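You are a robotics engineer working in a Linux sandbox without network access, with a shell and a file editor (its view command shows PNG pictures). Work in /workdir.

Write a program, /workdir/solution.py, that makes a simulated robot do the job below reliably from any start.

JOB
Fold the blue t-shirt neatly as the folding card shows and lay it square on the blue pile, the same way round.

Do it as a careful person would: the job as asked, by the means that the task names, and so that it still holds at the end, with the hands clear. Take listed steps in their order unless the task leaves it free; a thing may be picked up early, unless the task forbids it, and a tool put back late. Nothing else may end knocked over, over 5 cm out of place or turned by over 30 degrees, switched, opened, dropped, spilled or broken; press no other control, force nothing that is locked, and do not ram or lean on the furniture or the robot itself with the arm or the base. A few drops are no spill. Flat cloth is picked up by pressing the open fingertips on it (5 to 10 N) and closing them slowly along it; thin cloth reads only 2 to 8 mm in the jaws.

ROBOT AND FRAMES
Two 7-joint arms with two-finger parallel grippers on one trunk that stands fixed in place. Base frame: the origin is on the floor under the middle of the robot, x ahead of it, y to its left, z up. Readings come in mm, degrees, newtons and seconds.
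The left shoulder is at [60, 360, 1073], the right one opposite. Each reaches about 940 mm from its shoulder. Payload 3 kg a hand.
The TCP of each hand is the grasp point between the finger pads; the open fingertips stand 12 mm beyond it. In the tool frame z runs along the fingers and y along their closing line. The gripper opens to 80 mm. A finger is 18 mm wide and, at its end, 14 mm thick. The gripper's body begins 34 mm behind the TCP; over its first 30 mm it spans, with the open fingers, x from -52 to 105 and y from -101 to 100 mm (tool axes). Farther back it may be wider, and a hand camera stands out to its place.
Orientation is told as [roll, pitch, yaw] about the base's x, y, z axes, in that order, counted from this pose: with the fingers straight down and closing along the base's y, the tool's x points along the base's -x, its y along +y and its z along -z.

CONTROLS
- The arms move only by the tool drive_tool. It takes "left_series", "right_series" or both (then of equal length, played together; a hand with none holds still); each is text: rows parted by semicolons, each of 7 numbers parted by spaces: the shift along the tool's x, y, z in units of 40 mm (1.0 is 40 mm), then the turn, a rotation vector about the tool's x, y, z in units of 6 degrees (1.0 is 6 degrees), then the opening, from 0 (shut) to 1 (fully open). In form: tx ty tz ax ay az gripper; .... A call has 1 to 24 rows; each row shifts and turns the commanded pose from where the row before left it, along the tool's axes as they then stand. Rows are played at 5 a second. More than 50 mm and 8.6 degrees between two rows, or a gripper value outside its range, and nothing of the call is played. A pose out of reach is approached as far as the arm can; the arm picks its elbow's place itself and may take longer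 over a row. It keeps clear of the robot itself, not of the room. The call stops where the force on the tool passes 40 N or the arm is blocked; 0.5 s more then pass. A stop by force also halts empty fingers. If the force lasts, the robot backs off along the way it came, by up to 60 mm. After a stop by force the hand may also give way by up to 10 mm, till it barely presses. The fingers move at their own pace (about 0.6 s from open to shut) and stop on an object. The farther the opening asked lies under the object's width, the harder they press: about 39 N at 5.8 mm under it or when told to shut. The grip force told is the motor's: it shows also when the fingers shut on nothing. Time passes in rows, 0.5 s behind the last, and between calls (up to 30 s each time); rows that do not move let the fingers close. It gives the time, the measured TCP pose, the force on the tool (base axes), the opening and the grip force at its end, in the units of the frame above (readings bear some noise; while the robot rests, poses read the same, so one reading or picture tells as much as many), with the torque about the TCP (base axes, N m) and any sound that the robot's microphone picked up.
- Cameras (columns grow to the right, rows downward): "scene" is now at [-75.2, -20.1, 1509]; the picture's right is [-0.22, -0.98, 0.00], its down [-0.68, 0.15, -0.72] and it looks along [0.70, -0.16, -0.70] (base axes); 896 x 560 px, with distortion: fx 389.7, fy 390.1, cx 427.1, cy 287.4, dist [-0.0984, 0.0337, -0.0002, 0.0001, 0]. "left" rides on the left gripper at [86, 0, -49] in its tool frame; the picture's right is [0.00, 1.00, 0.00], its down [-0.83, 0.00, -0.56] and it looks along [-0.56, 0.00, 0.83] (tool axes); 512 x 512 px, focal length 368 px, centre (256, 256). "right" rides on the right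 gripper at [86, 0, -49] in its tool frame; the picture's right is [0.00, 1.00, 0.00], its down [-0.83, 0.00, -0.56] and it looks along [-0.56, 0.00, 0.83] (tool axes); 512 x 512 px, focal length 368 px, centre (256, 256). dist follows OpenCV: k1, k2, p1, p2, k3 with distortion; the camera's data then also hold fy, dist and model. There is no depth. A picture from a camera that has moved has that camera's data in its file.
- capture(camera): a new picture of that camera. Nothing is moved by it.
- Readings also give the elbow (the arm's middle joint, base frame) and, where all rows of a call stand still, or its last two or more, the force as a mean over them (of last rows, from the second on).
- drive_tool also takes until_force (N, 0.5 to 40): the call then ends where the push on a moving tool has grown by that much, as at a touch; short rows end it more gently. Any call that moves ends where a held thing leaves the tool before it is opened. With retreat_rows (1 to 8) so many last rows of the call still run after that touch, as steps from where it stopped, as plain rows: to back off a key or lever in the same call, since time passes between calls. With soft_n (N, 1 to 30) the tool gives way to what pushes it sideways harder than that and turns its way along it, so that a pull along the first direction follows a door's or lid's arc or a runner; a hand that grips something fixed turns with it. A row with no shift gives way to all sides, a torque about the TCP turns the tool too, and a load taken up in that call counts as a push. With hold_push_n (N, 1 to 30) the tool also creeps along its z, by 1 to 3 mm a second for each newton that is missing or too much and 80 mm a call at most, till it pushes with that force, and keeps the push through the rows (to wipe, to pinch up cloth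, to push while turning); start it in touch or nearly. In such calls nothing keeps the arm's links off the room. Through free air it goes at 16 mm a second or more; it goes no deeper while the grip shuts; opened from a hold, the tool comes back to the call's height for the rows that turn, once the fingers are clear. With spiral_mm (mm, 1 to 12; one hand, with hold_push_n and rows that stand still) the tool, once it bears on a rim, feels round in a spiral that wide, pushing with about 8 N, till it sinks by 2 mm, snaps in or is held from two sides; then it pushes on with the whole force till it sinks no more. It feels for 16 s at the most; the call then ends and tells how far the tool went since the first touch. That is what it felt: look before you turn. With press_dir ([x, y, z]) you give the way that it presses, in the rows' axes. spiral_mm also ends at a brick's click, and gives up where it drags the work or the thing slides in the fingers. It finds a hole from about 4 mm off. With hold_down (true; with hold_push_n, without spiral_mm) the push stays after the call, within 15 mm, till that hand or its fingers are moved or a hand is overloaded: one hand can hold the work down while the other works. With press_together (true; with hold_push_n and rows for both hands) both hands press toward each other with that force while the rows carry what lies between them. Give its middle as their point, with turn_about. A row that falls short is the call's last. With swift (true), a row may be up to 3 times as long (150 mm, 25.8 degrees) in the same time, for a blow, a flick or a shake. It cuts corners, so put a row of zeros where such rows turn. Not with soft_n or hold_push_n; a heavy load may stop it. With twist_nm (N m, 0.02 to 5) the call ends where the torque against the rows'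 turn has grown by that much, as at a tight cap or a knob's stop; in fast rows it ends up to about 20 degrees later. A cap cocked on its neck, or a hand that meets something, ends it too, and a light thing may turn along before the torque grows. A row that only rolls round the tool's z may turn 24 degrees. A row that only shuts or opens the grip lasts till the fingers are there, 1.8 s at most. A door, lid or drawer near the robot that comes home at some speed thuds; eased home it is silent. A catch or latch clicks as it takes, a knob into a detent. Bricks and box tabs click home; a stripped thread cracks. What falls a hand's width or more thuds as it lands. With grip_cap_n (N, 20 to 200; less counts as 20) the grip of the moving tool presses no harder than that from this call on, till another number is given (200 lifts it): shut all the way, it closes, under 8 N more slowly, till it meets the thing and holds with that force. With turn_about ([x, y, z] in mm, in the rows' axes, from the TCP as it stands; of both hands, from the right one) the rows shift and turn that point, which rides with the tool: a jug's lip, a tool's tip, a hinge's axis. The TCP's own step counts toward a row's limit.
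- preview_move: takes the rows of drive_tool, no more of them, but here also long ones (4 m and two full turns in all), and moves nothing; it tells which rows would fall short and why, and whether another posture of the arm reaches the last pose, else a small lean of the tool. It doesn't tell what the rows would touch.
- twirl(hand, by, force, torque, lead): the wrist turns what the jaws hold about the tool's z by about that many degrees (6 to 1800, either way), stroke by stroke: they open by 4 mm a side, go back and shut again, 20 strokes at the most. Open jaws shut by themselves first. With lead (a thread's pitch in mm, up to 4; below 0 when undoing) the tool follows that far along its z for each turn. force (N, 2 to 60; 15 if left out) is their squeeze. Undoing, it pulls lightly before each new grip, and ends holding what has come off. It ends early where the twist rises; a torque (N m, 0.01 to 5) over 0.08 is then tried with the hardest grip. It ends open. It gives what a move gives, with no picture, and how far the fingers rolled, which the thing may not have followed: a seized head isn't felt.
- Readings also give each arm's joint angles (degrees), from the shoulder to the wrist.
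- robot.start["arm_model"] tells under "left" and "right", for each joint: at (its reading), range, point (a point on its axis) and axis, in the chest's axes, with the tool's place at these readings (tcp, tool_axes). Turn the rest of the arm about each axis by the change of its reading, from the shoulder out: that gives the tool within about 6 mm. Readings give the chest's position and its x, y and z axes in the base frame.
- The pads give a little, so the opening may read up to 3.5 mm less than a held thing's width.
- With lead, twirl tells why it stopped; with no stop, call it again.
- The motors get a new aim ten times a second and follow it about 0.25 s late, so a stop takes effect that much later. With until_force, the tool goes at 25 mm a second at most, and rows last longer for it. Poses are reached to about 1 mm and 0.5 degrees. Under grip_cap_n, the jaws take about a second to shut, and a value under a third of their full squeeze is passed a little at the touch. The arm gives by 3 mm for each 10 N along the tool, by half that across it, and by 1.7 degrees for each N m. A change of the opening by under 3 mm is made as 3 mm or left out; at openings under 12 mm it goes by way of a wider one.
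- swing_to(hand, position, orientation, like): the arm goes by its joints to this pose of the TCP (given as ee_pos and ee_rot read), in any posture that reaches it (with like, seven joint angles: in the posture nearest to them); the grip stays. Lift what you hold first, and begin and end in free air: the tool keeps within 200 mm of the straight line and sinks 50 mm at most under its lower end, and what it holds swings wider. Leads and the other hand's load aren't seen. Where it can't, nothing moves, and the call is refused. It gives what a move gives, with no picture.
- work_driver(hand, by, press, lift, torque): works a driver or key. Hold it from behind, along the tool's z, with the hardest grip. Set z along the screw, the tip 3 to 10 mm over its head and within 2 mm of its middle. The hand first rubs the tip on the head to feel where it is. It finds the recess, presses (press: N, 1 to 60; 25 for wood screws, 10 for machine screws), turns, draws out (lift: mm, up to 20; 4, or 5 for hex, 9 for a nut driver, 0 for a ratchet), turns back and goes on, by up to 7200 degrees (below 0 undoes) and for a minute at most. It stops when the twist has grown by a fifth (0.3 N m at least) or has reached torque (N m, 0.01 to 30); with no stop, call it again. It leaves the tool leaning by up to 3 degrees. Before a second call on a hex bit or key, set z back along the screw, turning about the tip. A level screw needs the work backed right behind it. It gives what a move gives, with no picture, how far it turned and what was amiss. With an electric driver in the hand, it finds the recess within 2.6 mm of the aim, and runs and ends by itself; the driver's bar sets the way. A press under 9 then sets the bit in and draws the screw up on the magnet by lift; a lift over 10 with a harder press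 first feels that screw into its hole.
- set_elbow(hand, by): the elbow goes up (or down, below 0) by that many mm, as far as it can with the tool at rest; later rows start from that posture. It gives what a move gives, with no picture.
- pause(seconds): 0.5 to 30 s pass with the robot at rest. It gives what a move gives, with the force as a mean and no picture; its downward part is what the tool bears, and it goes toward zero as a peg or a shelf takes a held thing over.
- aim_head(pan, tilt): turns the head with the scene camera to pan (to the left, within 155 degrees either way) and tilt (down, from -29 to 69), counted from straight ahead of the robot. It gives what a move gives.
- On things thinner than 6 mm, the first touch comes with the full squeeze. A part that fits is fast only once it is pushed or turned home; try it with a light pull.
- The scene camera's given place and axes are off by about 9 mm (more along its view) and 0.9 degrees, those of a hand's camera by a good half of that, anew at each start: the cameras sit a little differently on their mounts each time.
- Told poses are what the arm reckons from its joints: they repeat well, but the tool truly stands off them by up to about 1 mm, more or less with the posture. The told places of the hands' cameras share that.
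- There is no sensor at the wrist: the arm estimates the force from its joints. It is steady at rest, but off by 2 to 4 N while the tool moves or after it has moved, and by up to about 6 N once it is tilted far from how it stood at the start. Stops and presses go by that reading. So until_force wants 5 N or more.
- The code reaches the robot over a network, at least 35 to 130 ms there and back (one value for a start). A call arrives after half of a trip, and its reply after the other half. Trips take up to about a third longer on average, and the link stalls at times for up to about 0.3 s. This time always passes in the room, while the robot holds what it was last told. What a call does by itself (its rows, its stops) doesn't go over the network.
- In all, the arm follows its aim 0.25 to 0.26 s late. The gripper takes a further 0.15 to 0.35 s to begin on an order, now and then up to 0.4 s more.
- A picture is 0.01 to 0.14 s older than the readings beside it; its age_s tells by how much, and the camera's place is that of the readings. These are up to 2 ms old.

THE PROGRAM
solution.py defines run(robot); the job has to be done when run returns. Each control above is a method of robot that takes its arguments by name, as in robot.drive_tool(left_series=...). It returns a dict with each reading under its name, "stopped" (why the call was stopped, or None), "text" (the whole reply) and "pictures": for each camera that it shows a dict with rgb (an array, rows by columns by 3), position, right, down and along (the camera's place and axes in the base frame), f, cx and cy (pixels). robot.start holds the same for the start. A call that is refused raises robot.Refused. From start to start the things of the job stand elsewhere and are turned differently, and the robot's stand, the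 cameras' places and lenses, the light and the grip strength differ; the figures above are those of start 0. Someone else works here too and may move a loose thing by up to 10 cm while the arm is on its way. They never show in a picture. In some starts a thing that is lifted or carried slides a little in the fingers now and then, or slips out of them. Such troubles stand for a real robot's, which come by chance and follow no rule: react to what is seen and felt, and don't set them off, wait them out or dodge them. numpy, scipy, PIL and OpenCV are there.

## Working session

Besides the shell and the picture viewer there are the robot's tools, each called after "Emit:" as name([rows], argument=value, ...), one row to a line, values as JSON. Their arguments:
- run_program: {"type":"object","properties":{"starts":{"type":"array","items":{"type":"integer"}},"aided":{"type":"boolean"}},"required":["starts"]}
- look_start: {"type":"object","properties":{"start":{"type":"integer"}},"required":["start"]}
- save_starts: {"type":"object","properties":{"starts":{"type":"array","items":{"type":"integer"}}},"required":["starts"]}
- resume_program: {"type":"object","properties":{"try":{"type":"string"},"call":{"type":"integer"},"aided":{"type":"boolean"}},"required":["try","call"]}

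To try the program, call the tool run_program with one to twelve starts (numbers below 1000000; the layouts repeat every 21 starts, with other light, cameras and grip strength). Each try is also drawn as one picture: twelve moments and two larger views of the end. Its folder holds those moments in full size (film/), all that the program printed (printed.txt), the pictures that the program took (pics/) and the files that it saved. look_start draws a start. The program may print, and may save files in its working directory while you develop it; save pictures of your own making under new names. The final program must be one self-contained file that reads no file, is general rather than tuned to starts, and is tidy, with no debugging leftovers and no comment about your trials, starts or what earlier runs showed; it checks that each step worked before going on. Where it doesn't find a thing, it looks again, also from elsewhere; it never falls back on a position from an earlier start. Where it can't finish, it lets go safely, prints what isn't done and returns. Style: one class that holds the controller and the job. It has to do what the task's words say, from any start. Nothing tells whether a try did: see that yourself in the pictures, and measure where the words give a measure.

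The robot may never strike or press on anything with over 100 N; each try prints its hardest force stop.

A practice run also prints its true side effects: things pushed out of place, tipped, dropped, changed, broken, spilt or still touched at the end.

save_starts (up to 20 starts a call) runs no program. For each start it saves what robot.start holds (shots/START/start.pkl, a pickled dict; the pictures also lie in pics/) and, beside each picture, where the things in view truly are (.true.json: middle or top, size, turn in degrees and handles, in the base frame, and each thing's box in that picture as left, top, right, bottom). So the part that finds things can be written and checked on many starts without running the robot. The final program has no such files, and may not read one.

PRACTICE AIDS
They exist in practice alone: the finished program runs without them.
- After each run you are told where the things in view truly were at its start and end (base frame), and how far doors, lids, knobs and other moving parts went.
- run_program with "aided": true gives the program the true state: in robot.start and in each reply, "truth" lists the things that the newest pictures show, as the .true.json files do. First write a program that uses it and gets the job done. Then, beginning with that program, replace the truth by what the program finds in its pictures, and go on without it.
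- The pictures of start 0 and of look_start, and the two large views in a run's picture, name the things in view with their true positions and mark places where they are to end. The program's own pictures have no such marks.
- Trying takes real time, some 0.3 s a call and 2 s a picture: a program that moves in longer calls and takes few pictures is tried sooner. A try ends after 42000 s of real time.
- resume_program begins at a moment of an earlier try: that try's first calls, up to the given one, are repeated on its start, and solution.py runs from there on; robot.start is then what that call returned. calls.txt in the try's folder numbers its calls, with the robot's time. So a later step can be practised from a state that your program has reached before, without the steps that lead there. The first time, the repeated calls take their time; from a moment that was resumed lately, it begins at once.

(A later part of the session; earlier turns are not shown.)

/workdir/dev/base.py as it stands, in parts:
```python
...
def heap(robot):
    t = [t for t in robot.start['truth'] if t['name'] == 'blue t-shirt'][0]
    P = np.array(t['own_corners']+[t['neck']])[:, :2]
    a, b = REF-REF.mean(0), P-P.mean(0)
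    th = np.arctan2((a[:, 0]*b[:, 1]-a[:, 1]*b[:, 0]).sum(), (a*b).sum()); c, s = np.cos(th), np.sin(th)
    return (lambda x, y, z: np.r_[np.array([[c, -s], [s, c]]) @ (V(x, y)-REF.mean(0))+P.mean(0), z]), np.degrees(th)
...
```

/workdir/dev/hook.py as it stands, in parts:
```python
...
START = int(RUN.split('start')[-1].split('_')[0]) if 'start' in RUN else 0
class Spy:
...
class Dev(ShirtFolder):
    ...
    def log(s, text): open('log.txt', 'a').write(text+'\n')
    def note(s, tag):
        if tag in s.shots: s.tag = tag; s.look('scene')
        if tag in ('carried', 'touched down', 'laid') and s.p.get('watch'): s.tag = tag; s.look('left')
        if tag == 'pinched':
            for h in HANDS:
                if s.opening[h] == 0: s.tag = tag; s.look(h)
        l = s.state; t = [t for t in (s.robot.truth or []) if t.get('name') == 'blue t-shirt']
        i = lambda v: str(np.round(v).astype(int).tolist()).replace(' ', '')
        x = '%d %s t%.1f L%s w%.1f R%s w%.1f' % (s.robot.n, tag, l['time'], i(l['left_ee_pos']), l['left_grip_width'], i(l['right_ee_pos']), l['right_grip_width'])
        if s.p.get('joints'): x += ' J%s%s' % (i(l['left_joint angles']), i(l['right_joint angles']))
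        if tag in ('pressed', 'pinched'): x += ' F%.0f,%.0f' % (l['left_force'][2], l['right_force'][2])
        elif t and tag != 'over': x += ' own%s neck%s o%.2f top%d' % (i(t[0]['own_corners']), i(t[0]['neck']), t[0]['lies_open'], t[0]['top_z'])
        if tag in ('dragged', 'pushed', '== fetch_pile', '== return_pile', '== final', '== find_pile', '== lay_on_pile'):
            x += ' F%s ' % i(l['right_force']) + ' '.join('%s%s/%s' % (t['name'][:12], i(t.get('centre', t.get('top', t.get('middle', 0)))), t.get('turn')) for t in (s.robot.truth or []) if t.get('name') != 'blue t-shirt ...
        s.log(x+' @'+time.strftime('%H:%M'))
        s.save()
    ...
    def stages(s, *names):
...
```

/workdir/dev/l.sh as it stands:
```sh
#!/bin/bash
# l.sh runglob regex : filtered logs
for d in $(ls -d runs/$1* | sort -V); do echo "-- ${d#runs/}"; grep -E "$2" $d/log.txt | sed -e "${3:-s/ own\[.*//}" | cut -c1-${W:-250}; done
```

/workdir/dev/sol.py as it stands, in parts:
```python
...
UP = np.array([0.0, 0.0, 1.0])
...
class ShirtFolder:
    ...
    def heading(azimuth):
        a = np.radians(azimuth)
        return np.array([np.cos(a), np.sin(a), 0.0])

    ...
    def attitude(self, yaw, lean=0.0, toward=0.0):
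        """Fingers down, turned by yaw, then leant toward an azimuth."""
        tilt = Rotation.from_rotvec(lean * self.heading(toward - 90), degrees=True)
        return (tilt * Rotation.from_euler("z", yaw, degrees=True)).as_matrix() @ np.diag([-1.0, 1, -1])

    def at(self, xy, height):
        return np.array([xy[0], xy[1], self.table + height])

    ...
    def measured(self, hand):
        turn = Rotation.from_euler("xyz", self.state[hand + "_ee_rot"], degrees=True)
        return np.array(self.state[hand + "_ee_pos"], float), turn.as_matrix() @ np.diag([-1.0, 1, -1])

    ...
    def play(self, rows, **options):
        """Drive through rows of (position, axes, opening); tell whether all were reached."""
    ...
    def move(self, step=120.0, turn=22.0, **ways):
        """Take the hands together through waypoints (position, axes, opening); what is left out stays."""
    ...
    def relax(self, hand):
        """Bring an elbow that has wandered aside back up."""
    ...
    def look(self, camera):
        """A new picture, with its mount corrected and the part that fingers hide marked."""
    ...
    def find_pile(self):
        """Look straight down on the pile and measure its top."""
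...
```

View /workdir/pics/a.jpg

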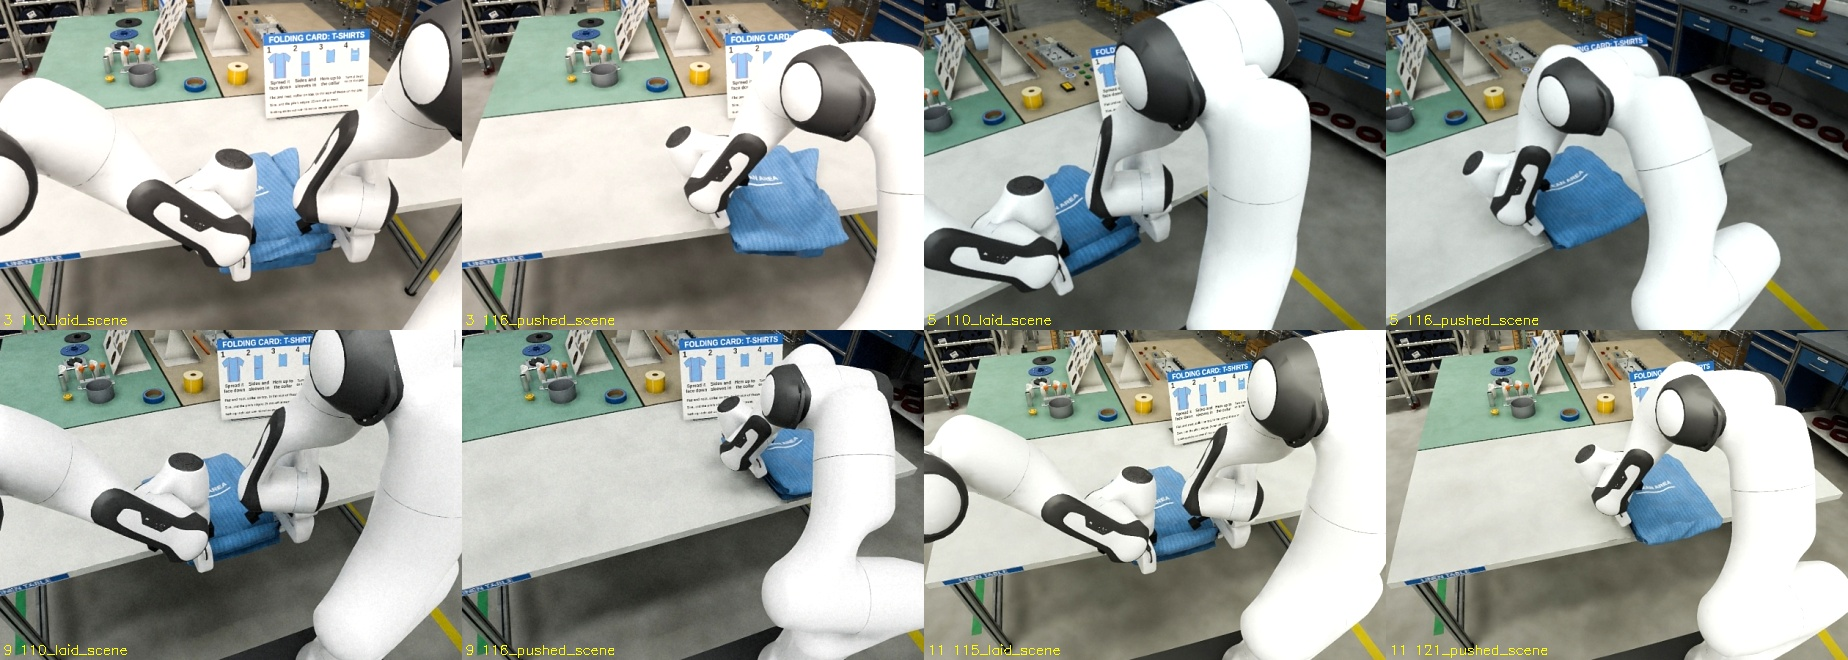

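```bash
cd /workdir
cat dev/r5.py; dev/l.sh 019 'SHORT|pushed|beside' 's/ own\[.*top[0-9]*//' | cut -c1-330
```

```text
def run(robot):
    s = Dev(Spy(robot)); s.shots=('pushed','hem up','lifted','carried'); s.p['joints']=1
    def poly(P):
        P=np.array(P,float); return np.concatenate([np.linspace(a,b,int(np.linalg.norm(b-a))) for a,b in zip(P,np.roll(P,-1,0))])
    def view(height,y=(170,-230)):
        axes = s.attitude(0, -8)
        s.move(**{h: [(s.at((s.edge + 30, v), 440-D) - axes @ CAMERA_IN_TOOL, axes, 1.0), ()] for h, v in zip(HANDS, y)})
        for h in HANDS: s.relax(h)
        n=s.centre_x-140
        if s.stage=='foldfarside': return poly([(n,275),(n+368,275),(n+385,-150),(n+365,-305),(n+215,-385),(n,-350)])
        if s.stage=='foldfarsleeve': return poly([(n,275),(n+280,275),(n+280,-150),(n+345,-240),(n+280,-330),(n+280,-385),(n,-385)])
        if s.stage=='foldhem': return poly([(n,275),(n+280,275),(n+280,-385),(n,-385)])
        if s.stage=='turnover': return poly([(n,210),(n+280,210),(n+280,-155),(n,-155)])
        return poly([(n,310),(n+280,310),(n+280,-55),(n,-55)])
    def nopinch(grips,thickness,opening,second=None):
        if second: s.move(**{h: (p + 55 * UP + (0, 230 * SIDE[h] * (h == second), 0), axes, opening) for h, (p, axes) in grips.items()})
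        s.move(step=49 if second else 120,**{h: [(p + 45 * UP, axes, opening), (p + 6 * UP,)] for h, (p, axes) in grips.items()}); s.note('pinch')
    s.pinch=nopinch; s.save=lambda:0; s.view_shirt=view; D=60
    s.stages('survey','calibrate','find_front_edge','find_pile')
    t=s.table
    def lifted(grips,*a):
        s.table=t+D; s.pinch=nopinch; nopinch({h:(p+D*UP,a_) for h,(p,a_) in grips.items()},*a)
    s.pinch=lifted
    s.stages('take_side')
    s.stages('spread','fold_near_side','fold_far_side','fold_far_sleeve','fold_hem','turn_over')
    keep=s.pile; s.pile=(np.array([max(s.edge+70,595),-275.]),*s.pile[1:]); s.pile_top=779+15
    s.stages('lay_on_pile')
    s.pile=keep; s.table=t; s.move(left=((500,450,1100),s.attitude(0)),right=((550,-400,1100),s.attitude(0))); s.relax('right'); y=s.heap[:,1].min()-175; s.p.update(pile_y=y); e=s.edge; s.edge=s.pile[0][0]-70-(y-s.pile[0][1])*.36
    s.stages('fetch_pile'); s.home=(s.home[0]+(54,-150),*s.home[1:]); s.log(str(s.home)); s.stages('return_pile','final')
-- 019_start3
   SHORT call 63 {'left': ([602.0, -152.0, 1204.0], [543.0, 48.0, 1223.0]), 'right': ([601.0, -398.0, 1204.0], [776.0, -14.0, 1232.0])} left hand out of reach, approached as far as the arm can: row 2 (row 2: the arm would meet the other arm; short by
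83 beside t134.8 L[499,449,1100] w23.7 R[718,-465,759] w80.0 J[-9,-18,-2,134,-1,64,-11][8,50,-13,95,-38,44,-59] @22:38
85 pushed t137.0 L[498,450,1100] w23.7 R[778,-665,764] w80.0 J[-9,-18,-2,134,-1,64,-11][-10,66,-12,66,-33,46,-80] F[0,3,9] folded blue [833,-819,749]/None folded blue [830,-818,769]/None folding card[1137,-653,879]/None @22:39
-- 019_start7
84 beside t132.5 L[501,450,1100] w23.9 R[662,-513,766] w79.9 J[-16,-18,4,134,1,65,-13][0,42,-10,108,-51,37,-53] @22:38
   SHORT call 85 {'right': ([715.0, -698.0, 763.0], [691.0, -629.0, 769.0])} stopped in row 6 (right hand): the force on the tool passed its limit at 40 N (the readings are from after the stop); the commanded pose is now the measured one
86 pushed t134.2 L[500,450,1100] w23.9 R[691,-629,769] w79.9 J[-16,-18,4,134,1,65,-13][-10,48,-10,96,-48,36,-66] F[1,3,0] folded blue [742,-774,749]/None folded blue [738,-786,769]/None folding card[1072,-726,879]/None @22:39
   SHORT call 87 {'right': ([715.0, -653.0, 913.0], [704.0, -643.0, 770.0])} stopped in row 2 (right hand): the force on the tool passed its limit at 40 N (the readings are from after the stop); the commanded pose is now the measured one
-- 019_start17
   SHORT call 61 {'left': ([647.0, -157.0, 1204.0], [566.0, 26.0, 1191.0]), 'right': ([611.0, -393.0, 1204.0], [800.0, 6.0, 1204.0])} left hand out of reach, approached as far as the arm can: row 1 (row 1: the arm would meet the other arm; short by 1
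   SHORT call 63 {'left': ([477.0, -131.0, 826.0], [578.0, 7.0, 1193.0]), 'right': ([441.0, -366.0, 826.0], [771.0, -74.0, 1203.0])} left hand out of reach, approached as far as the arm can: row 1 (row 1: the arm would meet the other arm; short by 22
82 beside t131.9 L[500,449,1099] w24.1 R[715,-409,763] w79.5 J[-9,-18,-2,134,-1,64,-11][4,50,-2,90,-41,56,-49] @22:39
   SHORT call 83 {'right': ([792.0, -667.0, 763.0], [789.0, -656.0, 770.0])} stopped in row 10 (right hand): the force on the tool passed its limit at 40 N (the readings are from after the stop); the commanded pose is now the measured one
84 pushed t134.7 L[500,449,1099] w24.1 R[789,-656,770] w79.2 J[-9,-18,-2,134,-1,64,-11][-13,71,-4,53,-36,60,-75] F[-2,1,3] folded blue [827,-809,749]/None folded blue [827,-819,769]/None folding card[1156,-680,879]/None @22:40
```

```bash
cd /workdir; cat > dev/r7.py <<'E'
def run(robot):
    s = Dev(Spy(robot)); s.shots=(); s.save=lambda:0
    s.stages('survey'); s.table=740.0; s.find_pile()
    i = lambda v: str(np.round(v,1).tolist()).replace(' ', '')
    def tell(tag):
        l=s.state; s.log('%s R%s rot%s F%s M%s %s | %s' % (tag,i(l['right_ee_pos']),i(l['right_ee_rot']),i(l['right_force']),i(l['right_moment']),' '.join(i(t.get('centre',t.get('top',t.get('middle',0)))) for t in s.robot.truth if 'folded' in t['name']), (l['stopped'] or '')[:60]))
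    s.log(str([t for t in s.robot.truth if 'folded' in t['name']]))
    s.move(left=[(s.at((640,300),160),s.attitude(0)),(s.at((640,300),40),)]); s.move(left=(s.at((640,300),-15),),step=5,turn=8,until_force=6); s.table=s.measured('left')[0][2]-12; s.move(left=((500,450,1100),)); s.log('table %.1f'%s.table)
    y0=s.heap[:,1].min()-235
    V={3:[(32,7.5,30,1,'go'),(32,7.5,30,1,'all'),(32,7.5,12,1,'all')],7:[(32,7.5,30,1,'all'),(32,7.5,30,1,'go'),(10,5,30,1,'all')],17:[(32,7.5,30,0,'all'),(42,8,30,1,'all'),(32,7.5,12,1,'all')],
       5:[(10,5,30,1,'all'),(32,7.5,12,1,'go'),(32,5,30,1,'all')],11:[(32,7.5,12,1,'all'),(32,7.5,30,0,'all'),(20,5,30,1,'all')],1:[(42,8,30,1,'all'),(32,5,30,1,'go'),(32,7.5,30,.5,'all')]}[START]
    for lean,tip,step,op,mode in V:
        s.log('--- %s'%((lean,tip,step,op,mode),))
        start,goal=s.pile[0],np.array([720.,y0]); top=39+12
        s.move(right=[(s.at(start,top+70),s.attitude(45),1.0),(s.at(start,top+20),)]); s.move(right=(s.at(start,top-15),),step=5,turn=8,until_force=6)
        s.play({'right':[(*s.aim['right'],1.0)]*2},hold_push_n=14)
        s.move(right=[(s.aim['right'][0]+(*(goal-start)*t,0),) for t in (.05,1)],step=35,turn=8,hold_push_n=14); tell('dragged')
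        s.move(right=(s.aim['right'][0]+100*UP,)); s.pile=goal,*s.pile[1:]; s.find_pile(); s.relax('right')
        centre,turn,_,width=s.pile; inward=-s.heading(turn+90); axes=s.attitude(turn+90,lean,turn-90)
        tips=s.at(centre,tip)-(width/2+6)*inward-12*axes[:,2]
        s.move(right=[(tips-30*inward+130*UP,axes,op),(tips-30*inward+25*UP,)]); s.move(right=[(tips-22*inward+3*UP,),(tips-12*inward,)],step=30,turn=8); tell('beside')
        for d in ([240] if mode=='all' else [10,40,70,100,130,160,190,220,240]):
            ok=s.move(right=(tips+d*inward,),step=step,turn=8); tell('d%d'%d)
            if not ok: break
        s.tag='push'; s.look('right')
        p=s.measured('right')[0]; s.move(right=[(p-30*inward+5*UP,),(p-40*inward+150*UP,)])
        s.pile=(p+inward*(width/2+15))[:2],*s.pile[1:]; s.find_pile(); s.log(str(s.pile))
E
cat dev/sol.py dev/hook.py dev/r7.py > solution.py
```

```text
(no output)
```

Emit:
run_program(starts=[3,7,17,5,11,1], aided=true)

```text
start 3: the program ran to its end; ended at 79 s after 71 calls; force stops 3, the hardest at 47 N; side effects: gown pile was pushed out of place; picture: runs/021_start3/film.png
truly, at the start (base frame, mm): blue t-shirt middle [777.0, -188.0, 755.0], its own corners (two of the hem, then the upper outer ends) [[853.0, 82.0, 755.0], [824.0, 71.0, 742.0], [888.0, -82.0, 771.0], [644.0, -219.0, 751.0]], the middle of its top edge [799.0, -340.0, 747.0], 32% lying open
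truly, at the end (base frame, mm): blue t-shirt middle [777.0, -188.0, 755.0], its own corners (two of the hem, then the upper outer ends) [[853.0, 82.0, 755.0], [824.0, 71.0, 742.0], [888.0, -82.0, 771.0], [644.0, -219.0, 751.0]], the middle of its top edge [799.0, -340.0, 747.0], 32% lying open; folded blue t-shirt middle [743.0, -944.0, 769.0], turned -84.0 degrees; folded blue t-shirt middle [747.0, -940.0, 749.0], turned -85.0 degrees

start 7: the program ran to its end; ended at 70 s after 65 calls; force stops 5, the hardest at 44 N; side effects: gown pile was pushed out of place; picture: runs/021_start7/film.png
truly, at the start (base frame, mm): blue t-shirt middle [676.0, -253.0, 755.0], its own corners (two of the hem, then the upper outer ends) [[750.0, 17.0, 755.0], [721.0, 6.0, 742.0], [786.0, -146.0, 771.0], [543.0, -285.0, 751.0]], the middle of its top edge [698.0, -404.0, 747.0], 32% lying open
truly, at the end (base frame, mm): blue t-shirt middle [676.0, -253.0, 755.0], its own corners (two of the hem, then the upper outer ends) [[750.0, 17.0, 755.0], [721.0, 6.0, 742.0], [786.0, -146.0, 771.0], [543.0, -285.0, 751.0]], the middle of its top edge [698.0, -404.0, 747.0], 32% lying open; folded blue t-shirt middle [738.0, -860.0, 769.0], turned -86.0 degrees; folded blue t-shirt middle [744.0, -857.0, 749.0], turned -87.0 degrees

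start 17: the program ran to its end; ended at 74 s after 63 calls; force stops 2, the hardest at 40 N; side effects: gown pile was pushed out of place; picture: runs/021_start17/film.png
truly, at the start (base frame, mm): blue t-shirt middle [734.0, -141.0, 755.0], its own corners (two of the hem, then the upper outer ends) [[799.0, 133.0, 755.0], [771.0, 120.0, 742.0], [841.0, -30.0, 771.0], [602.0, -177.0, 751.0]], the middle of its top edge [761.0, -291.0, 747.0], 32% lying open
truly, at the end (base frame, mm): blue t-shirt middle [734.0, -141.0, 755.0], its own corners (two of the hem, then the upper outer ends) [[799.0, 133.0, 755.0], [771.0, 120.0, 742.0], [841.0, -30.0, 771.0], [602.0, -177.0, 751.0]], the middle of its top edge [761.0, -291.0, 747.0], 32% lying open; folded blue t-shirt middle [692.0, -877.0, 769.0], turned -96.0 degrees; folded blue t-shirt middle [701.0, -878.0, 749.0], turned -97.0 degrees

start 5: the program crashed; ended at 74 s after 64 calls; force stops 3, the hardest at 47 N; side effects: gown pile was pushed out of place; picture: runs/021_start5/film.png
truly, at the start (base frame, mm): blue t-shirt middle [717.0, -244.0, 755.0], its own corners (two of the hem, then the upper outer ends) [[774.0, 31.0, 755.0], [746.0, 18.0, 742.0], [821.0, -130.0, 771.0], [587.0, -285.0, 751.0]], the middle of its top edge [749.0, -394.0, 747.0], 32% lying open
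truly, at the end (base frame, mm): blue t-shirt middle [717.0, -244.0, 755.0], its own corners (two of the hem, then the upper outer ends) [[774.0, 31.0, 755.0], [746.0, 18.0, 742.0], [821.0, -130.0, 771.0], [587.0, -285.0, 751.0]], the middle of its top edge [749.0, -394.0, 747.0], 32% lying open
Traceback (most recent call last):
  File "solution.py", line 796, in run
    s.move(right=(s.aim['right'][0]+100*UP,)); s.pile=goal,*s.pile[1:]; s.find_pile(); s.relax('right')
                                                                        ~~~~~~~~~~~^^
  File "solution.py", line 438, in find_pile
    raise self.Failed("the pile was not found")
<run_path>.ShirtFolder.Failed: the pile was not found

start 11: the program ran to its end; ended at 70 s after 63 calls; force stops 2, the hardest at 40 N; side effects: gown pile was pushed out of place; picture: runs/021_start11/film.png
truly, at the start (base frame, mm): blue t-shirt middle [711.0, -231.0, 755.0], its own corners (two of the hem, then the upper outer ends) [[756.0, 47.0, 755.0], [729.0, 32.0, 742.0], [809.0, -112.0, 771.0], [582.0, -276.0, 751.0]], the middle of its top edge [749.0, -378.0, 747.0], 32% lying open
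truly, at the end (base frame, mm): blue t-shirt middle [711.0, -231.0, 755.0], its own corners (two of the hem, then the upper outer ends) [[756.0, 47.0, 755.0], [729.0, 32.0, 742.0], [809.0, -112.0, 771.0], [582.0, -276.0, 751.0]], the middle of its top edge [749.0, -378.0, 747.0], 32% lying open; folded blue t-shirt middle [751.0, -972.0, 769.0], turned -83.0 degrees; folded blue t-shirt middle [756.0, -968.0, 749.0], turned -84.0 degrees

start 1: the program ran to its end; ended at 65 s after 68 calls; force stops 3, the hardest at 40 N; side effects: gown pile was pushed out of place; picture: runs/021_start1/film.png
truly, at the start (base frame, mm): blue t-shirt middle [750.0, -189.0, 755.0], its own corners (two of the hem, then the upper outer ends) [[829.0, 80.0, 755.0], [800.0, 69.0, 742.0], [863.0, -84.0, 771.0], [617.0, -219.0, 751.0]], the middle of its top edge [770.0, -341.0, 747.0], 32% lying open
truly, at the end (base frame, mm): blue t-shirt middle [750.0, -189.0, 755.0], its own corners (two of the hem, then the upper outer ends) [[829.0, 80.0, 755.0], [800.0, 69.0, 742.0], [863.0, -84.0, 771.0], [617.0, -219.0, 751.0]], the middle of its top edge [770.0, -341.0, 747.0], 32% lying open; folded blue t-shirt middle [726.0, -760.0, 769.0], turned -85.0 degrees; folded blue t-shirt middle [732.0, -752.0, 749.0], turned -86.0 degrees
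```

```bash
cd /workdir; for s in 3 7 17 5 11 1; do echo "== $s"; grep -E '^(---|d[0-9]|table|dragged)' runs/021_start$s/log.txt | sed -e 's/ rot[^ ]*//' -e 's/the force on the tool//' | cut -c1-170; done; sed -n 2p runs/021_start3/log.txt | cut -c1-600
```

```text
== 3
table 740.2
--- (32, 7.5, 30, 1, 'go')
dragged R[724.8,-693.1,787.7] F[6.6,0.7,11.4] M[0.1,0.1,0.0] [723.0,-692.0,767.0] [729.0,-699.0,749.0] | 
d10 R[723.0,-551.2,756.3] F[0.5,-2.2,-0.3] M[0.3,-0.0,0.1] [722.0,-700.0,769.0] [729.0,-706.0,749.0] | 
d40 R[722.7,-581.1,756.1] F[0.1,-1.7,1.4] M[0.3,-0.0,0.2] [723.0,-730.0,769.0] [727.0,-735.0,749.0] | 
d70 R[723.4,-611.2,756.3] F[1.0,-2.1,0.2] M[0.2,0.0,0.0] [723.0,-760.0,769.0] [728.0,-765.0,749.0] | 
d100 R[723.7,-641.6,755.5] F[1.1,-1.1,1.2] M[0.2,0.1,0.1] [723.0,-790.0,769.0] [728.0,-795.0,749.0] | 
d130 R[725.1,-670.3,756.0] F[-2.3,4.2,7.3] M[0.0,0.4,-0.2] [723.0,-819.0,769.0] [728.0,-824.0,749.0] | 
d160 R[724.9,-701.5,755.5] F[-1.9,-0.2,-0.3] M[0.0,-0.4,0.2] [724.0,-850.0,769.0] [729.0,-855.0,749.0] | 
d190 R[725.7,-729.9,756.4] F[1.1,-0.7,0.3] M[0.2,0.1,-0.2] [724.0,-880.0,769.0] [729.0,-885.0,749.0] | 
d220 R[726.0,-761.0,756.4] F[2.7,0.5,0.0] M[0.2,0.3,-0.1] [725.0,-909.0,769.0] [730.0,-914.0,749.0] | 
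d240 R[725.9,-781.6,755.7] F[2.2,-2.2,0.1] M[0.1,0.2,-0.2] [725.0,-930.0,769.0] [730.0,-935.0,749.0] | 
--- (32, 7.5, 30, 1, 'all')
dragged R[734.5,-753.0,813.1] F[-2.3,-0.4,1.7] M[-0.2,0.1,0.1] [733.0,-735.0,768.0] [737.0,-738.0,749.0] | stopped in row 8 (right hand):  passed 
d240 R[736.5,-692.0,761.7] F[-0.1,-1.9,-0.4] M[0.2,-0.2,-0.0] [742.0,-844.0,769.0] [746.0,-840.0,749.0] | stopped in row 6 (right hand):  passed 
--- (32, 7.5, 12, 1, 'all')
dragged R[726.1,-703.3,798.3] F[-0.1,-9.3,23.9] M[0.8,0.6,0.2] [723.0,-702.0,767.0] [728.0,-699.0,749.0] | 
d240 R[731.9,-791.5,756.8] F[-0.3,0.4,0.3] M[0.2,-0.1,-0.1] [743.0,-944.0,769.0] [747.0,-940.0,749.0] | 
== 7
table 740.2
--- (32, 7.5, 30, 1, 'all')
dragged R[721.3,-737.7,787.6] F[-1.1,2.5,11.5] M[0.2,0.2,0.1] [719.0,-722.0,767.0] [724.0,-727.0,749.0] | 
d240 R[725.3,-814.9,757.6] F[1.6,2.2,2.1] M[0.0,0.2,-0.0] [731.0,-966.0,769.0] [735.0,-968.0,749.0] | 
--- (32, 7.5, 30, 1, 'go')
dragged R[747.2,-795.2,824.6] F[1.6,6.6,9.8] M[0.0,0.1,-0.2] [751.0,-782.0,768.0] [756.0,-786.0,749.0] | stopped in row 8 (right hand):  passed 
d10 R[744.0,-647.7,759.7] F[1.1,3.8,2.3] M[-0.2,0.2,0.0] [750.0,-796.0,769.0] [755.0,-800.0,749.0] | 
d40 R[745.3,-676.9,760.3] F[0.8,4.2,6.2] M[-0.2,0.4,-0.0] [751.0,-826.0,769.0] [756.0,-828.0,749.0] | 
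d70 R[746.9,-697.5,760.8] F[1.7,2.8,-0.4] M[-0.2,0.1,-0.1] [752.0,-849.0,769.0] [758.0,-849.0,749.0] | stopped in row 1 (right hand):  passed 
--- (10, 5, 30, 1, 'all')
dragged R[729.0,-746.8,801.9] F[2.5,-8.7,26.4] M[0.4,0.7,0.3] [727.0,-740.0,767.0] [733.0,-740.0,749.0] | 
d240 R[721.9,-710.2,753.9] F[-0.5,0.1,2.2] M[-0.1,0.0,0.1] [738.0,-860.0,769.0] [744.0,-857.0,749.0] | stopped in row 6 (right hand):  passed 
== 17
table 740.1
--- (32, 7.5, 30, 0, 'all')
dragged R[723.6,-626.9,788.6] F[8.6,-5.1,18.0] M[0.3,0.6,0.1] [727.0,-628.0,767.0] [730.0,-638.0,749.0] | 
d240 R[711.8,-712.6,757.2] F[-0.6,1.4,0.0] M[-0.2,-0.1,0.1] [688.0,-859.0,769.0] [691.0,-872.0,749.0] | 
--- (42, 8, 30, 1, 'all')
dragged R[720.7,-626.7,788.6] F[0.3,-5.6,17.9] M[0.4,0.6,0.4] [721.0,-627.0,767.0] [725.0,-640.0,749.0] | 
d240 R[719.9,-670.6,764.1] F[-0.5,1.3,1.1] M[-0.2,0.2,0.0] [707.0,-826.0,749.0] [698.0,-826.0,769.0] | stopped in row 9 (right hand):  passed 
--- (32, 7.5, 12, 1, 'all')
dragged R[722.8,-626.7,787.2] F[-0.9,-6.4,16.3] M[0.2,0.0,0.3] [721.0,-630.0,767.0] [729.0,-631.0,749.0] | 
d240 R[711.0,-716.1,755.3] F[-0.7,1.5,0.8] M[0.0,0.1,0.3] [701.0,-878.0,749.0] [692.0,-877.0,769.0] | 
== 5
table 740.2
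--- (10, 5, 30, 1, 'all')
dragged R[717.8,-727.5,789.6] F[-1.4,0.9,6.2] M[-0.0,0.0,-0.1] [717.0,-719.0,768.0] [723.0,-725.0,749.0] | stopped in row 2 (right hand):  passed 
d240 R[717.2,-810.7,756.3] F[-0.8,-0.6,-1.2] M[-0.2,-0.2,-0.0] [722.0,-962.0,769.0] [727.0,-962.0,749.0] | 
--- (32, 7.5, 12, 1, 'go')
dragged R[736.0,-832.7,819.5] F[-1.3,-1.3,4.6] M[-0.1,0.1,-0.0] [742.0,-822.0,768.0] [746.0,-820.0,749.0] | stopped in row 7 (right hand):  passed 
d10 R[731.2,-680.5,757.1] F[-0.6,0.9,1.3] M[0.1,-0.2,0.0] [742.0,-834.0,769.0] [747.0,-832.0,749.0] | 
d40 R[732.4,-710.3,757.3] F[0.3,0.6,0.3] M[-0.1,0.0,-0.0] [744.0,-864.0,769.0] [748.0,-862.0,749.0] | 
d70 R[733.7,-739.9,757.4] F[0.3,2.1,-0.1] M[-0.2,0.0,0.0] [745.0,-893.0,769.0] [750.0,-892.0,749.0] | 
d100 R[735.9,-770.5,757.7] F[-0.9,1.6,1.0] M[-0.1,0.0,-0.0] [747.0,-923.0,769.0] [752.0,-922.0,749.0] | 
d130 R[737.5,-799.4,757.1] F[-0.4,1.0,1.1] M[-0.2,-0.1,-0.0] [748.0,-952.0,769.0] [753.0,-951.0,749.0] | 
d160 R[739.3,-829.9,757.5] F[-1.6,-0.8,0.7] M[-0.1,-0.4,0.0] [750.0,-983.0,769.0] [754.0,-982.0,749.0] | 
d190 R[740.9,-859.6,757.3] F[0.0,0.3,-0.6] M[-0.1,-0.1,-0.0] [751.0,-1012.0,769.0] [756.0,-1011.0,749.0] | 
d220 R[742.6,-889.0,761.8] F[-3.5,7.0,7.5] M[-0.0,0.6,-0.2] [753.0,-1043.0,772.0] [757.0,-1039.0,749.0] | 
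d240 R[743.2,-901.2,764.4] F[-1.8,2.3,1.7] M[-0.1,0.1,-0.1] [757.0,-1051.0,749.0] [754.0,-1058.0,772.0] | stopped in row 2 (right hand):  passed 
--- (32, 5, 30, 1, 'all')
dragged R[719.9,-728.9,988.2] F[-0.9,-0.1,-1.2] M[-0.2,-0.3,0.0] [754.0,-1058.0,769.0] [757.0,-1051.0,749.0] | 
== 11
table 740.7
--- (32, 7.5, 12, 1, 'all')
dragged R[723.7,-732.9,788.3] F[2.3,3.3,12.8] M[0.1,0.2,-0.2] [728.0,-726.0,767.0] [733.0,-730.0,749.0] | 
d240 R[716.5,-622.4,755.4] F[1.4,-0.7,0.3] M[0.1,0.2,-0.1] [730.0,-772.0,769.0] [735.0,-774.0,749.0] | stopped in row 7 (right hand):  passed 
--- (32, 7.5, 30, 0, 'all')
dragged R[722.3,-736.6,788.3] F[4.8,-5.9,12.9] M[0.4,0.4,0.0] [723.0,-736.0,767.0] [728.0,-738.0,749.0] | 
d240 R[707.7,-612.4,755.4] F[3.3,0.7,1.1] M[0.0,0.2,-0.1] [724.0,-762.0,769.0] [730.0,-764.0,749.0] | stopped in row 3 (right hand):  passed 
--- (20, 5, 30, 1, 'all')
dragged R[721.0,-736.8,788.1] F[3.5,-4.5,11.2] M[0.3,0.3,-0.0] [722.0,-735.0,767.0] [727.0,-736.0,749.0] | 
d240 R[730.6,-823.7,756.5] F[2.8,1.3,-1.3] M[-0.1,0.4,-0.2] [751.0,-972.0,769.0] [756.0,-968.0,749.0] | 
== 1
table 740.1
--- (42, 8, 30, 1, 'all')
dragged R[724.3,-694.2,787.4] F[8.0,1.5,11.9] M[0.4,0.5,-0.1] [725.0,-690.0,767.0] [731.0,-698.0,749.0] | 
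d240 R[723.5,-536.0,755.2] F[1.2,-0.3,-4.0] M[0.0,0.0,-0.1] [727.0,-703.0,769.0] [734.0,-709.0,749.0] | stopped in row 2 (right hand):  passed 
--- (32, 5, 30, 1, 'go')
dragged R[725.0,-695.9,787.7] F[6.4,-4.5,9.0] M[0.4,0.4,0.1] [718.0,-696.0,767.0] [725.0,-702.0,749.0] | 
d10 R[716.1,-554.1,758.3] F[-1.2,-0.6,-4.0] M[-0.0,-0.0,0.1] [718.0,-704.0,769.0] [724.0,-709.0,749.0] | 
d40 R[717.4,-584.4,758.6] F[0.0,1.5,-4.0] M[-0.2,0.0,-0.1] [720.0,-735.0,769.0] [724.0,-737.0,749.0] | 
d70 R[719.5,-613.0,760.4] F[-1.1,3.4,1.6] M[-0.1,0.1,-0.1] [721.0,-763.0,770.0] [725.0,-763.0,749.0] | 
d100 R[721.1,-642.5,761.3] F[0.6,2.4,2.1] M[-0.2,0.3,-0.0] [723.0,-793.0,769.0] [728.0,-792.0,749.0] | 
d130 R[723.2,-671.3,762.0] F[1.0,8.8,13.0] M[-0.2,0.4,-0.2] [725.0,-823.0,769.0] [730.0,-820.0,749.0] | 
d160 R[725.6,-695.5,762.4] F[-2.3,2.5,1.2] M[-0.2,0.0,-0.0] [734.0,-843.0,749.0] [729.0,-848.0,769.0] | stopped in row 2 (right hand):  passed 
--- (32, 7.5, 30, 0.5, 'all')
dragged R[725.8,-701.9,795.1] F[2.4,-8.9,20.2] M[0.7,0.9,0.4] [722.0,-703.0,767.0] [727.0,-698.0,749.0] | 
d240 R[717.0,-607.4,764.1] F[-1.2,0.0,-2.9] M[-0.0,-0.1,0.0] [732.0,-752.0,749.0] [726.0,-760.0,769.0] | stopped in row 4 (right hand):  passed 
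[{'name': 'folded blue t-shirt', 'centre': [780.0, -671.0, 769.0], 'size': [286.0, 372.0, 20.0], 'yaw': -89.0, 'tilt': 0, 'foot_top_z': [760.0, 779.0]}, {'name': 'folded blue t-shirt', 'centre': [786.0, -679.0, 749.0], 'size': [286.0, 372.0, 20.0], 'yaw': -92.0, 'tilt': 0, 'foot_top_z': [736.0, 762.0]}]
```

```bash
cd /workdir; python dev/s.py 020 'foldfarside+@0' 6 400 480,920,-420,-80,745; O=b C=60,470,230,700 python dev/s.py 020 'hanging' 6 290; cat dev/chain.py; dev/l.sh 020 'hanging|[0-9] spread' 's/ J\[[^ ]*//' | cut -c1-200 | grep -v '^--'
```

```text
import numpy as np, cv2
def sim(paths, L, N=31, drag=0.6, mu=0.6, bend=18., swing=None, T=None, snap=0.2):
    """paths: list of arrays (t,x,z) of the hand; L lengths. returns snapshots [time,batch,N,2]"""
    B=len(paths); L=np.broadcast_to(L,(B,)).astype(float); seg=(L/(N-1))[:,None]
    T=T or max(p[-1,0] for p in paths)+.6; dt=4e-4; ts=np.arange(0,T,dt)
    k=np.ones(int(.12/dt)); k/=k.sum()
    H=np.array([[np.convolve(np.r_[np.full(len(k)-1,p[0,c]),np.interp(ts,p[:,0],p[:,c])],k,'valid') for c in (1,2)] for p in paths]).transpose(2,0,1)
    s=np.arange(N)[None]*seg; P=np.stack([H[0,:,:1]+(0 if swing is None else np.array(swing)[:,None]*(s/L[:,None])**1.5)+0*s,H[0,:,1:]-s],-1); V=np.zeros_like(P)
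    EI=9810*bend**3; out=[]
    for i,t in enumerate(ts):
        c=P[:,2:]-2*P[:,1:-1]+P[:,:-2]; F=np.zeros_like(P); F[:,2:]-=c; F[:,1:-1]+=2*c; F[:,:-2]-=c
        V+=dt*(F*EI/seg[...,None]**4+[0,-9810]-drag*V*(1+np.linalg.norm(V,axis=-1,keepdims=True)/500))
        Q=P+dt*V; Q[:,0]=H[i]
        for it in range(2):
            for a in (0,1):
                A,Bq=Q[:,a:-1:2],Q[:,a+1::2]; d=Bq-A; n=np.linalg.norm(d,axis=-1); e=d*((n-seg)/n/2)[...,None]; A+=e; Bq-=e
                Q[:,0]=H[i]
        pen=np.maximum(-Q[...,1],0); dx=Q[...,0]-P[...,0]; Q[...,0]-=np.clip(dx,-mu*pen,mu*pen); Q[...,1]+=pen
        V=(Q-P)/dt; P=Q
        if i%int(snap/dt)==0: out.append(P.copy())
    out.append(P); return np.array(out)
def draw(S,name,cols=4,x0=300,x1=1150,z1=800,sc=.45,labels=None):
    ims=[]
    for b in range(S.shape[1]):
        im=np.full((int(z1*sc)+15,int((x1-x0)*sc),3),255,np.uint8)
        for x in range(x0,x1,100): cv2.line(im,(int((x-x0)*sc),0),(int((x-x0)*sc),999),(225,)*3); cv2.putText(im,str(x),(int((x-x0)*sc),10),0,.3,(0,0,0))
        for i,P in enumerate(S[:,b]):
            f=i/len(S); cv2.polylines(im,[np.c_[(P[:,0]-x0)*sc,(z1-P[:,1])*sc].astype(np.int32)],False,(int(255*(1-f)),90,int(255*f)),1,cv2.LINE_AA)
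        if labels: cv2.putText(im,labels[b],(3,28),0,.4,(0,0,0))
        ims.append(im)
    while len(ims)%cols: ims.append(ims[0]*0)
    cv2.imwrite(name,np.vstack([np.hstack(ims[i:i+cols]) for i in range(0,len(ims),cols)]))
37 hanging t39.7 L[622,221,1452] w3.0 R[625,-306,1492] w2.7 own[[628,243,1446],[681,287,992],[665,-172,775],[635,-314,1483]] neck[728,-318,1106] o0.11 top1490 @22:55
38 spread t43.4 L[469,249,779] w3.0 R[385,-271,877] w2.3 own[[469,271,770],[900,244,742],[724,-265,741],[385,-279,863]] neck[682,-371,742] o0.81 top872 @22:58
37 hanging t38.4 L[622,218,1490] w2.2 R[622,-304,1491] w3.2 own[[628,243,1488],[638,297,1031],[653,-136,789],[632,-315,1482]] neck[708,-320,1106] o0.10 top1489 @22:54
38 spread t42.2 L[469,249,778] w2.2 R[384,-273,872] w3.2 own[[472,275,771],[824,247,742],[651,-276,741],[384,-283,858]] neck[677,-368,742] o0.73 top870 @22:57
37 hanging t36.2 L[616,218,1417] w3.3 R[621,-309,1493] w3.0 own[[624,244,1419],[677,256,971],[645,-199,770],[631,-319,1483]] neck[667,-371,1100] o0.11 top1488 @22:54
38 spread t38.5 L[866,220,1237] w3.3 R[869,-309,1347] w0.0 own[[873,246,1240],[929,207,792],[747,36,745],[836,127,769]] neck[984,61,753] o0.16 top1240 @22:55
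37 hanging t35.9 L[621,217,1381] w2.1 R[625,-308,1493] w1.3 own[[636,240,1370],[641,215,906],[681,-250,774],[635,-291,1467]] neck[698,-259,1109] o0.11 top1488 @22:52
38 spread t40.4 L[449,251,778] w2.1 R[386,-267,912] w1.3 own[[453,274,762],[893,236,743],[686,-203,741],[393,-248,883]] neck[673,-310,753] o0.74 top904 @22:54
37 hanging t38.5 L[618,219,1450] w2.6 R[622,-303,1493] w2.6 own[[629,246,1441],[676,270,986],[672,-184,786],[632,-315,1483]] neck[700,-282,1113] o0.11 top1490 @22:56
38 spread t43.0 L[471,248,777] w2.6 R[384,-273,872] w2.6 own[[475,275,761],[848,231,742],[664,-234,741],[384,-285,858]] neck[661,-343,759] o0.70 top868 @22:58
37 hanging t36.2 L[616,218,1490] w3.0 R[622,-308,1492] w1.1 own[[622,241,1484],[603,306,1038],[676,-119,794],[633,-291,1466]] neck[686,-293,1105] o0.12 top1487 @22:53
38 spread t40.0 L[450,249,783] w3.0 R[385,-268,910] w1.1 own[[450,272,775],[877,255,742],[774,-197,741],[391,-250,880]] neck[680,-308,758] o0.78 top902 @22:55
37 hanging t34.5 L[621,218,1417] w2.3 R[618,-308,1492] w2.3 own[[630,240,1414],[658,246,952],[675,-219,782],[628,-319,1483]] neck[692,-280,1112] o0.11 top1489 @22:54
38 spread t38.2 L[470,251,780] w2.3 R[384,-273,872] w2.3 own[[480,268,771],[891,224,746],[720,-230,741],[384,-284,858]] neck[664,-335,759] o0.74 top868 @22:57
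37 hanging t36.7 L[620,222,1381] w2.4 R[618,-307,1494] w2.4 own[[632,249,1370],[656,215,919],[659,-255,776],[624,-321,1488]] neck[687,-305,1114] o0.11 top1489 @22:55
38 spread t40.4 L[450,252,777] w2.4 R[384,-268,911] w2.2 own[[452,277,761],[877,224,745],[680,-254,741],[384,-282,903]] neck[644,-370,742] o0.76 top904 @22:57
37 hanging t35.7 L[618,220,1451] w3.1 R[620,-305,1492] w2.9 own[[620,243,1450],[644,292,1001],[676,-174,785],[631,-315,1482]] neck[694,-300,1109] o0.12 top1488 @22:54
38 spread t39.4 L[468,251,778] w2.9 R[384,-273,876] w2.7 own[[468,274,772],[872,260,744],[763,-243,741],[384,-283,859]] neck[661,-340,749] o0.79 top870 @22:56
37 hanging t37.2 L[619,222,1492] w3.1 R[618,-306,1492] w2.4 own[[620,239,1494],[596,259,1046],[614,-123,801],[627,-315,1483]] neck[677,-305,1108] o0.09 top1494 @22:52
38 spread t42.0 L[450,251,780] w2.9 R[383,-269,909] w2.4 own[[452,267,779],[869,261,744],[705,-235,741],[384,-279,895]] neck[641,-368,742] o0.81 top904 @22:55
37 hanging t39.4 L[619,222,1416] w2.2 R[621,-307,1492] w3.0 own[[629,247,1412],[653,253,950],[679,-207,773],[632,-318,1483]] neck[699,-319,1105] o0.11 top1491 @22:54
38 spread t43.9 L[449,251,778] w2.2 R[385,-268,911] w2.7 own[[450,277,767],[847,244,742],[646,-244,741],[386,-279,896]] neck[664,-352,742] o0.73 top908 @22:57
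37 hanging t39.5 L[618,219,1384] w3.0 R[622,-305,1492] w2.7 own[[619,243,1384],[647,239,934],[675,-230,774],[634,-317,1481]] neck[700,-306,1107] o0.11 top1488 @22:54
38 spread t43.4 L[450,251,780] w3.0 R[385,-268,910] w2.7 own[[452,275,778],[871,259,745],[776,-204,741],[385,-279,893]] neck[662,-364,743] o0.81 top904 @22:57
```

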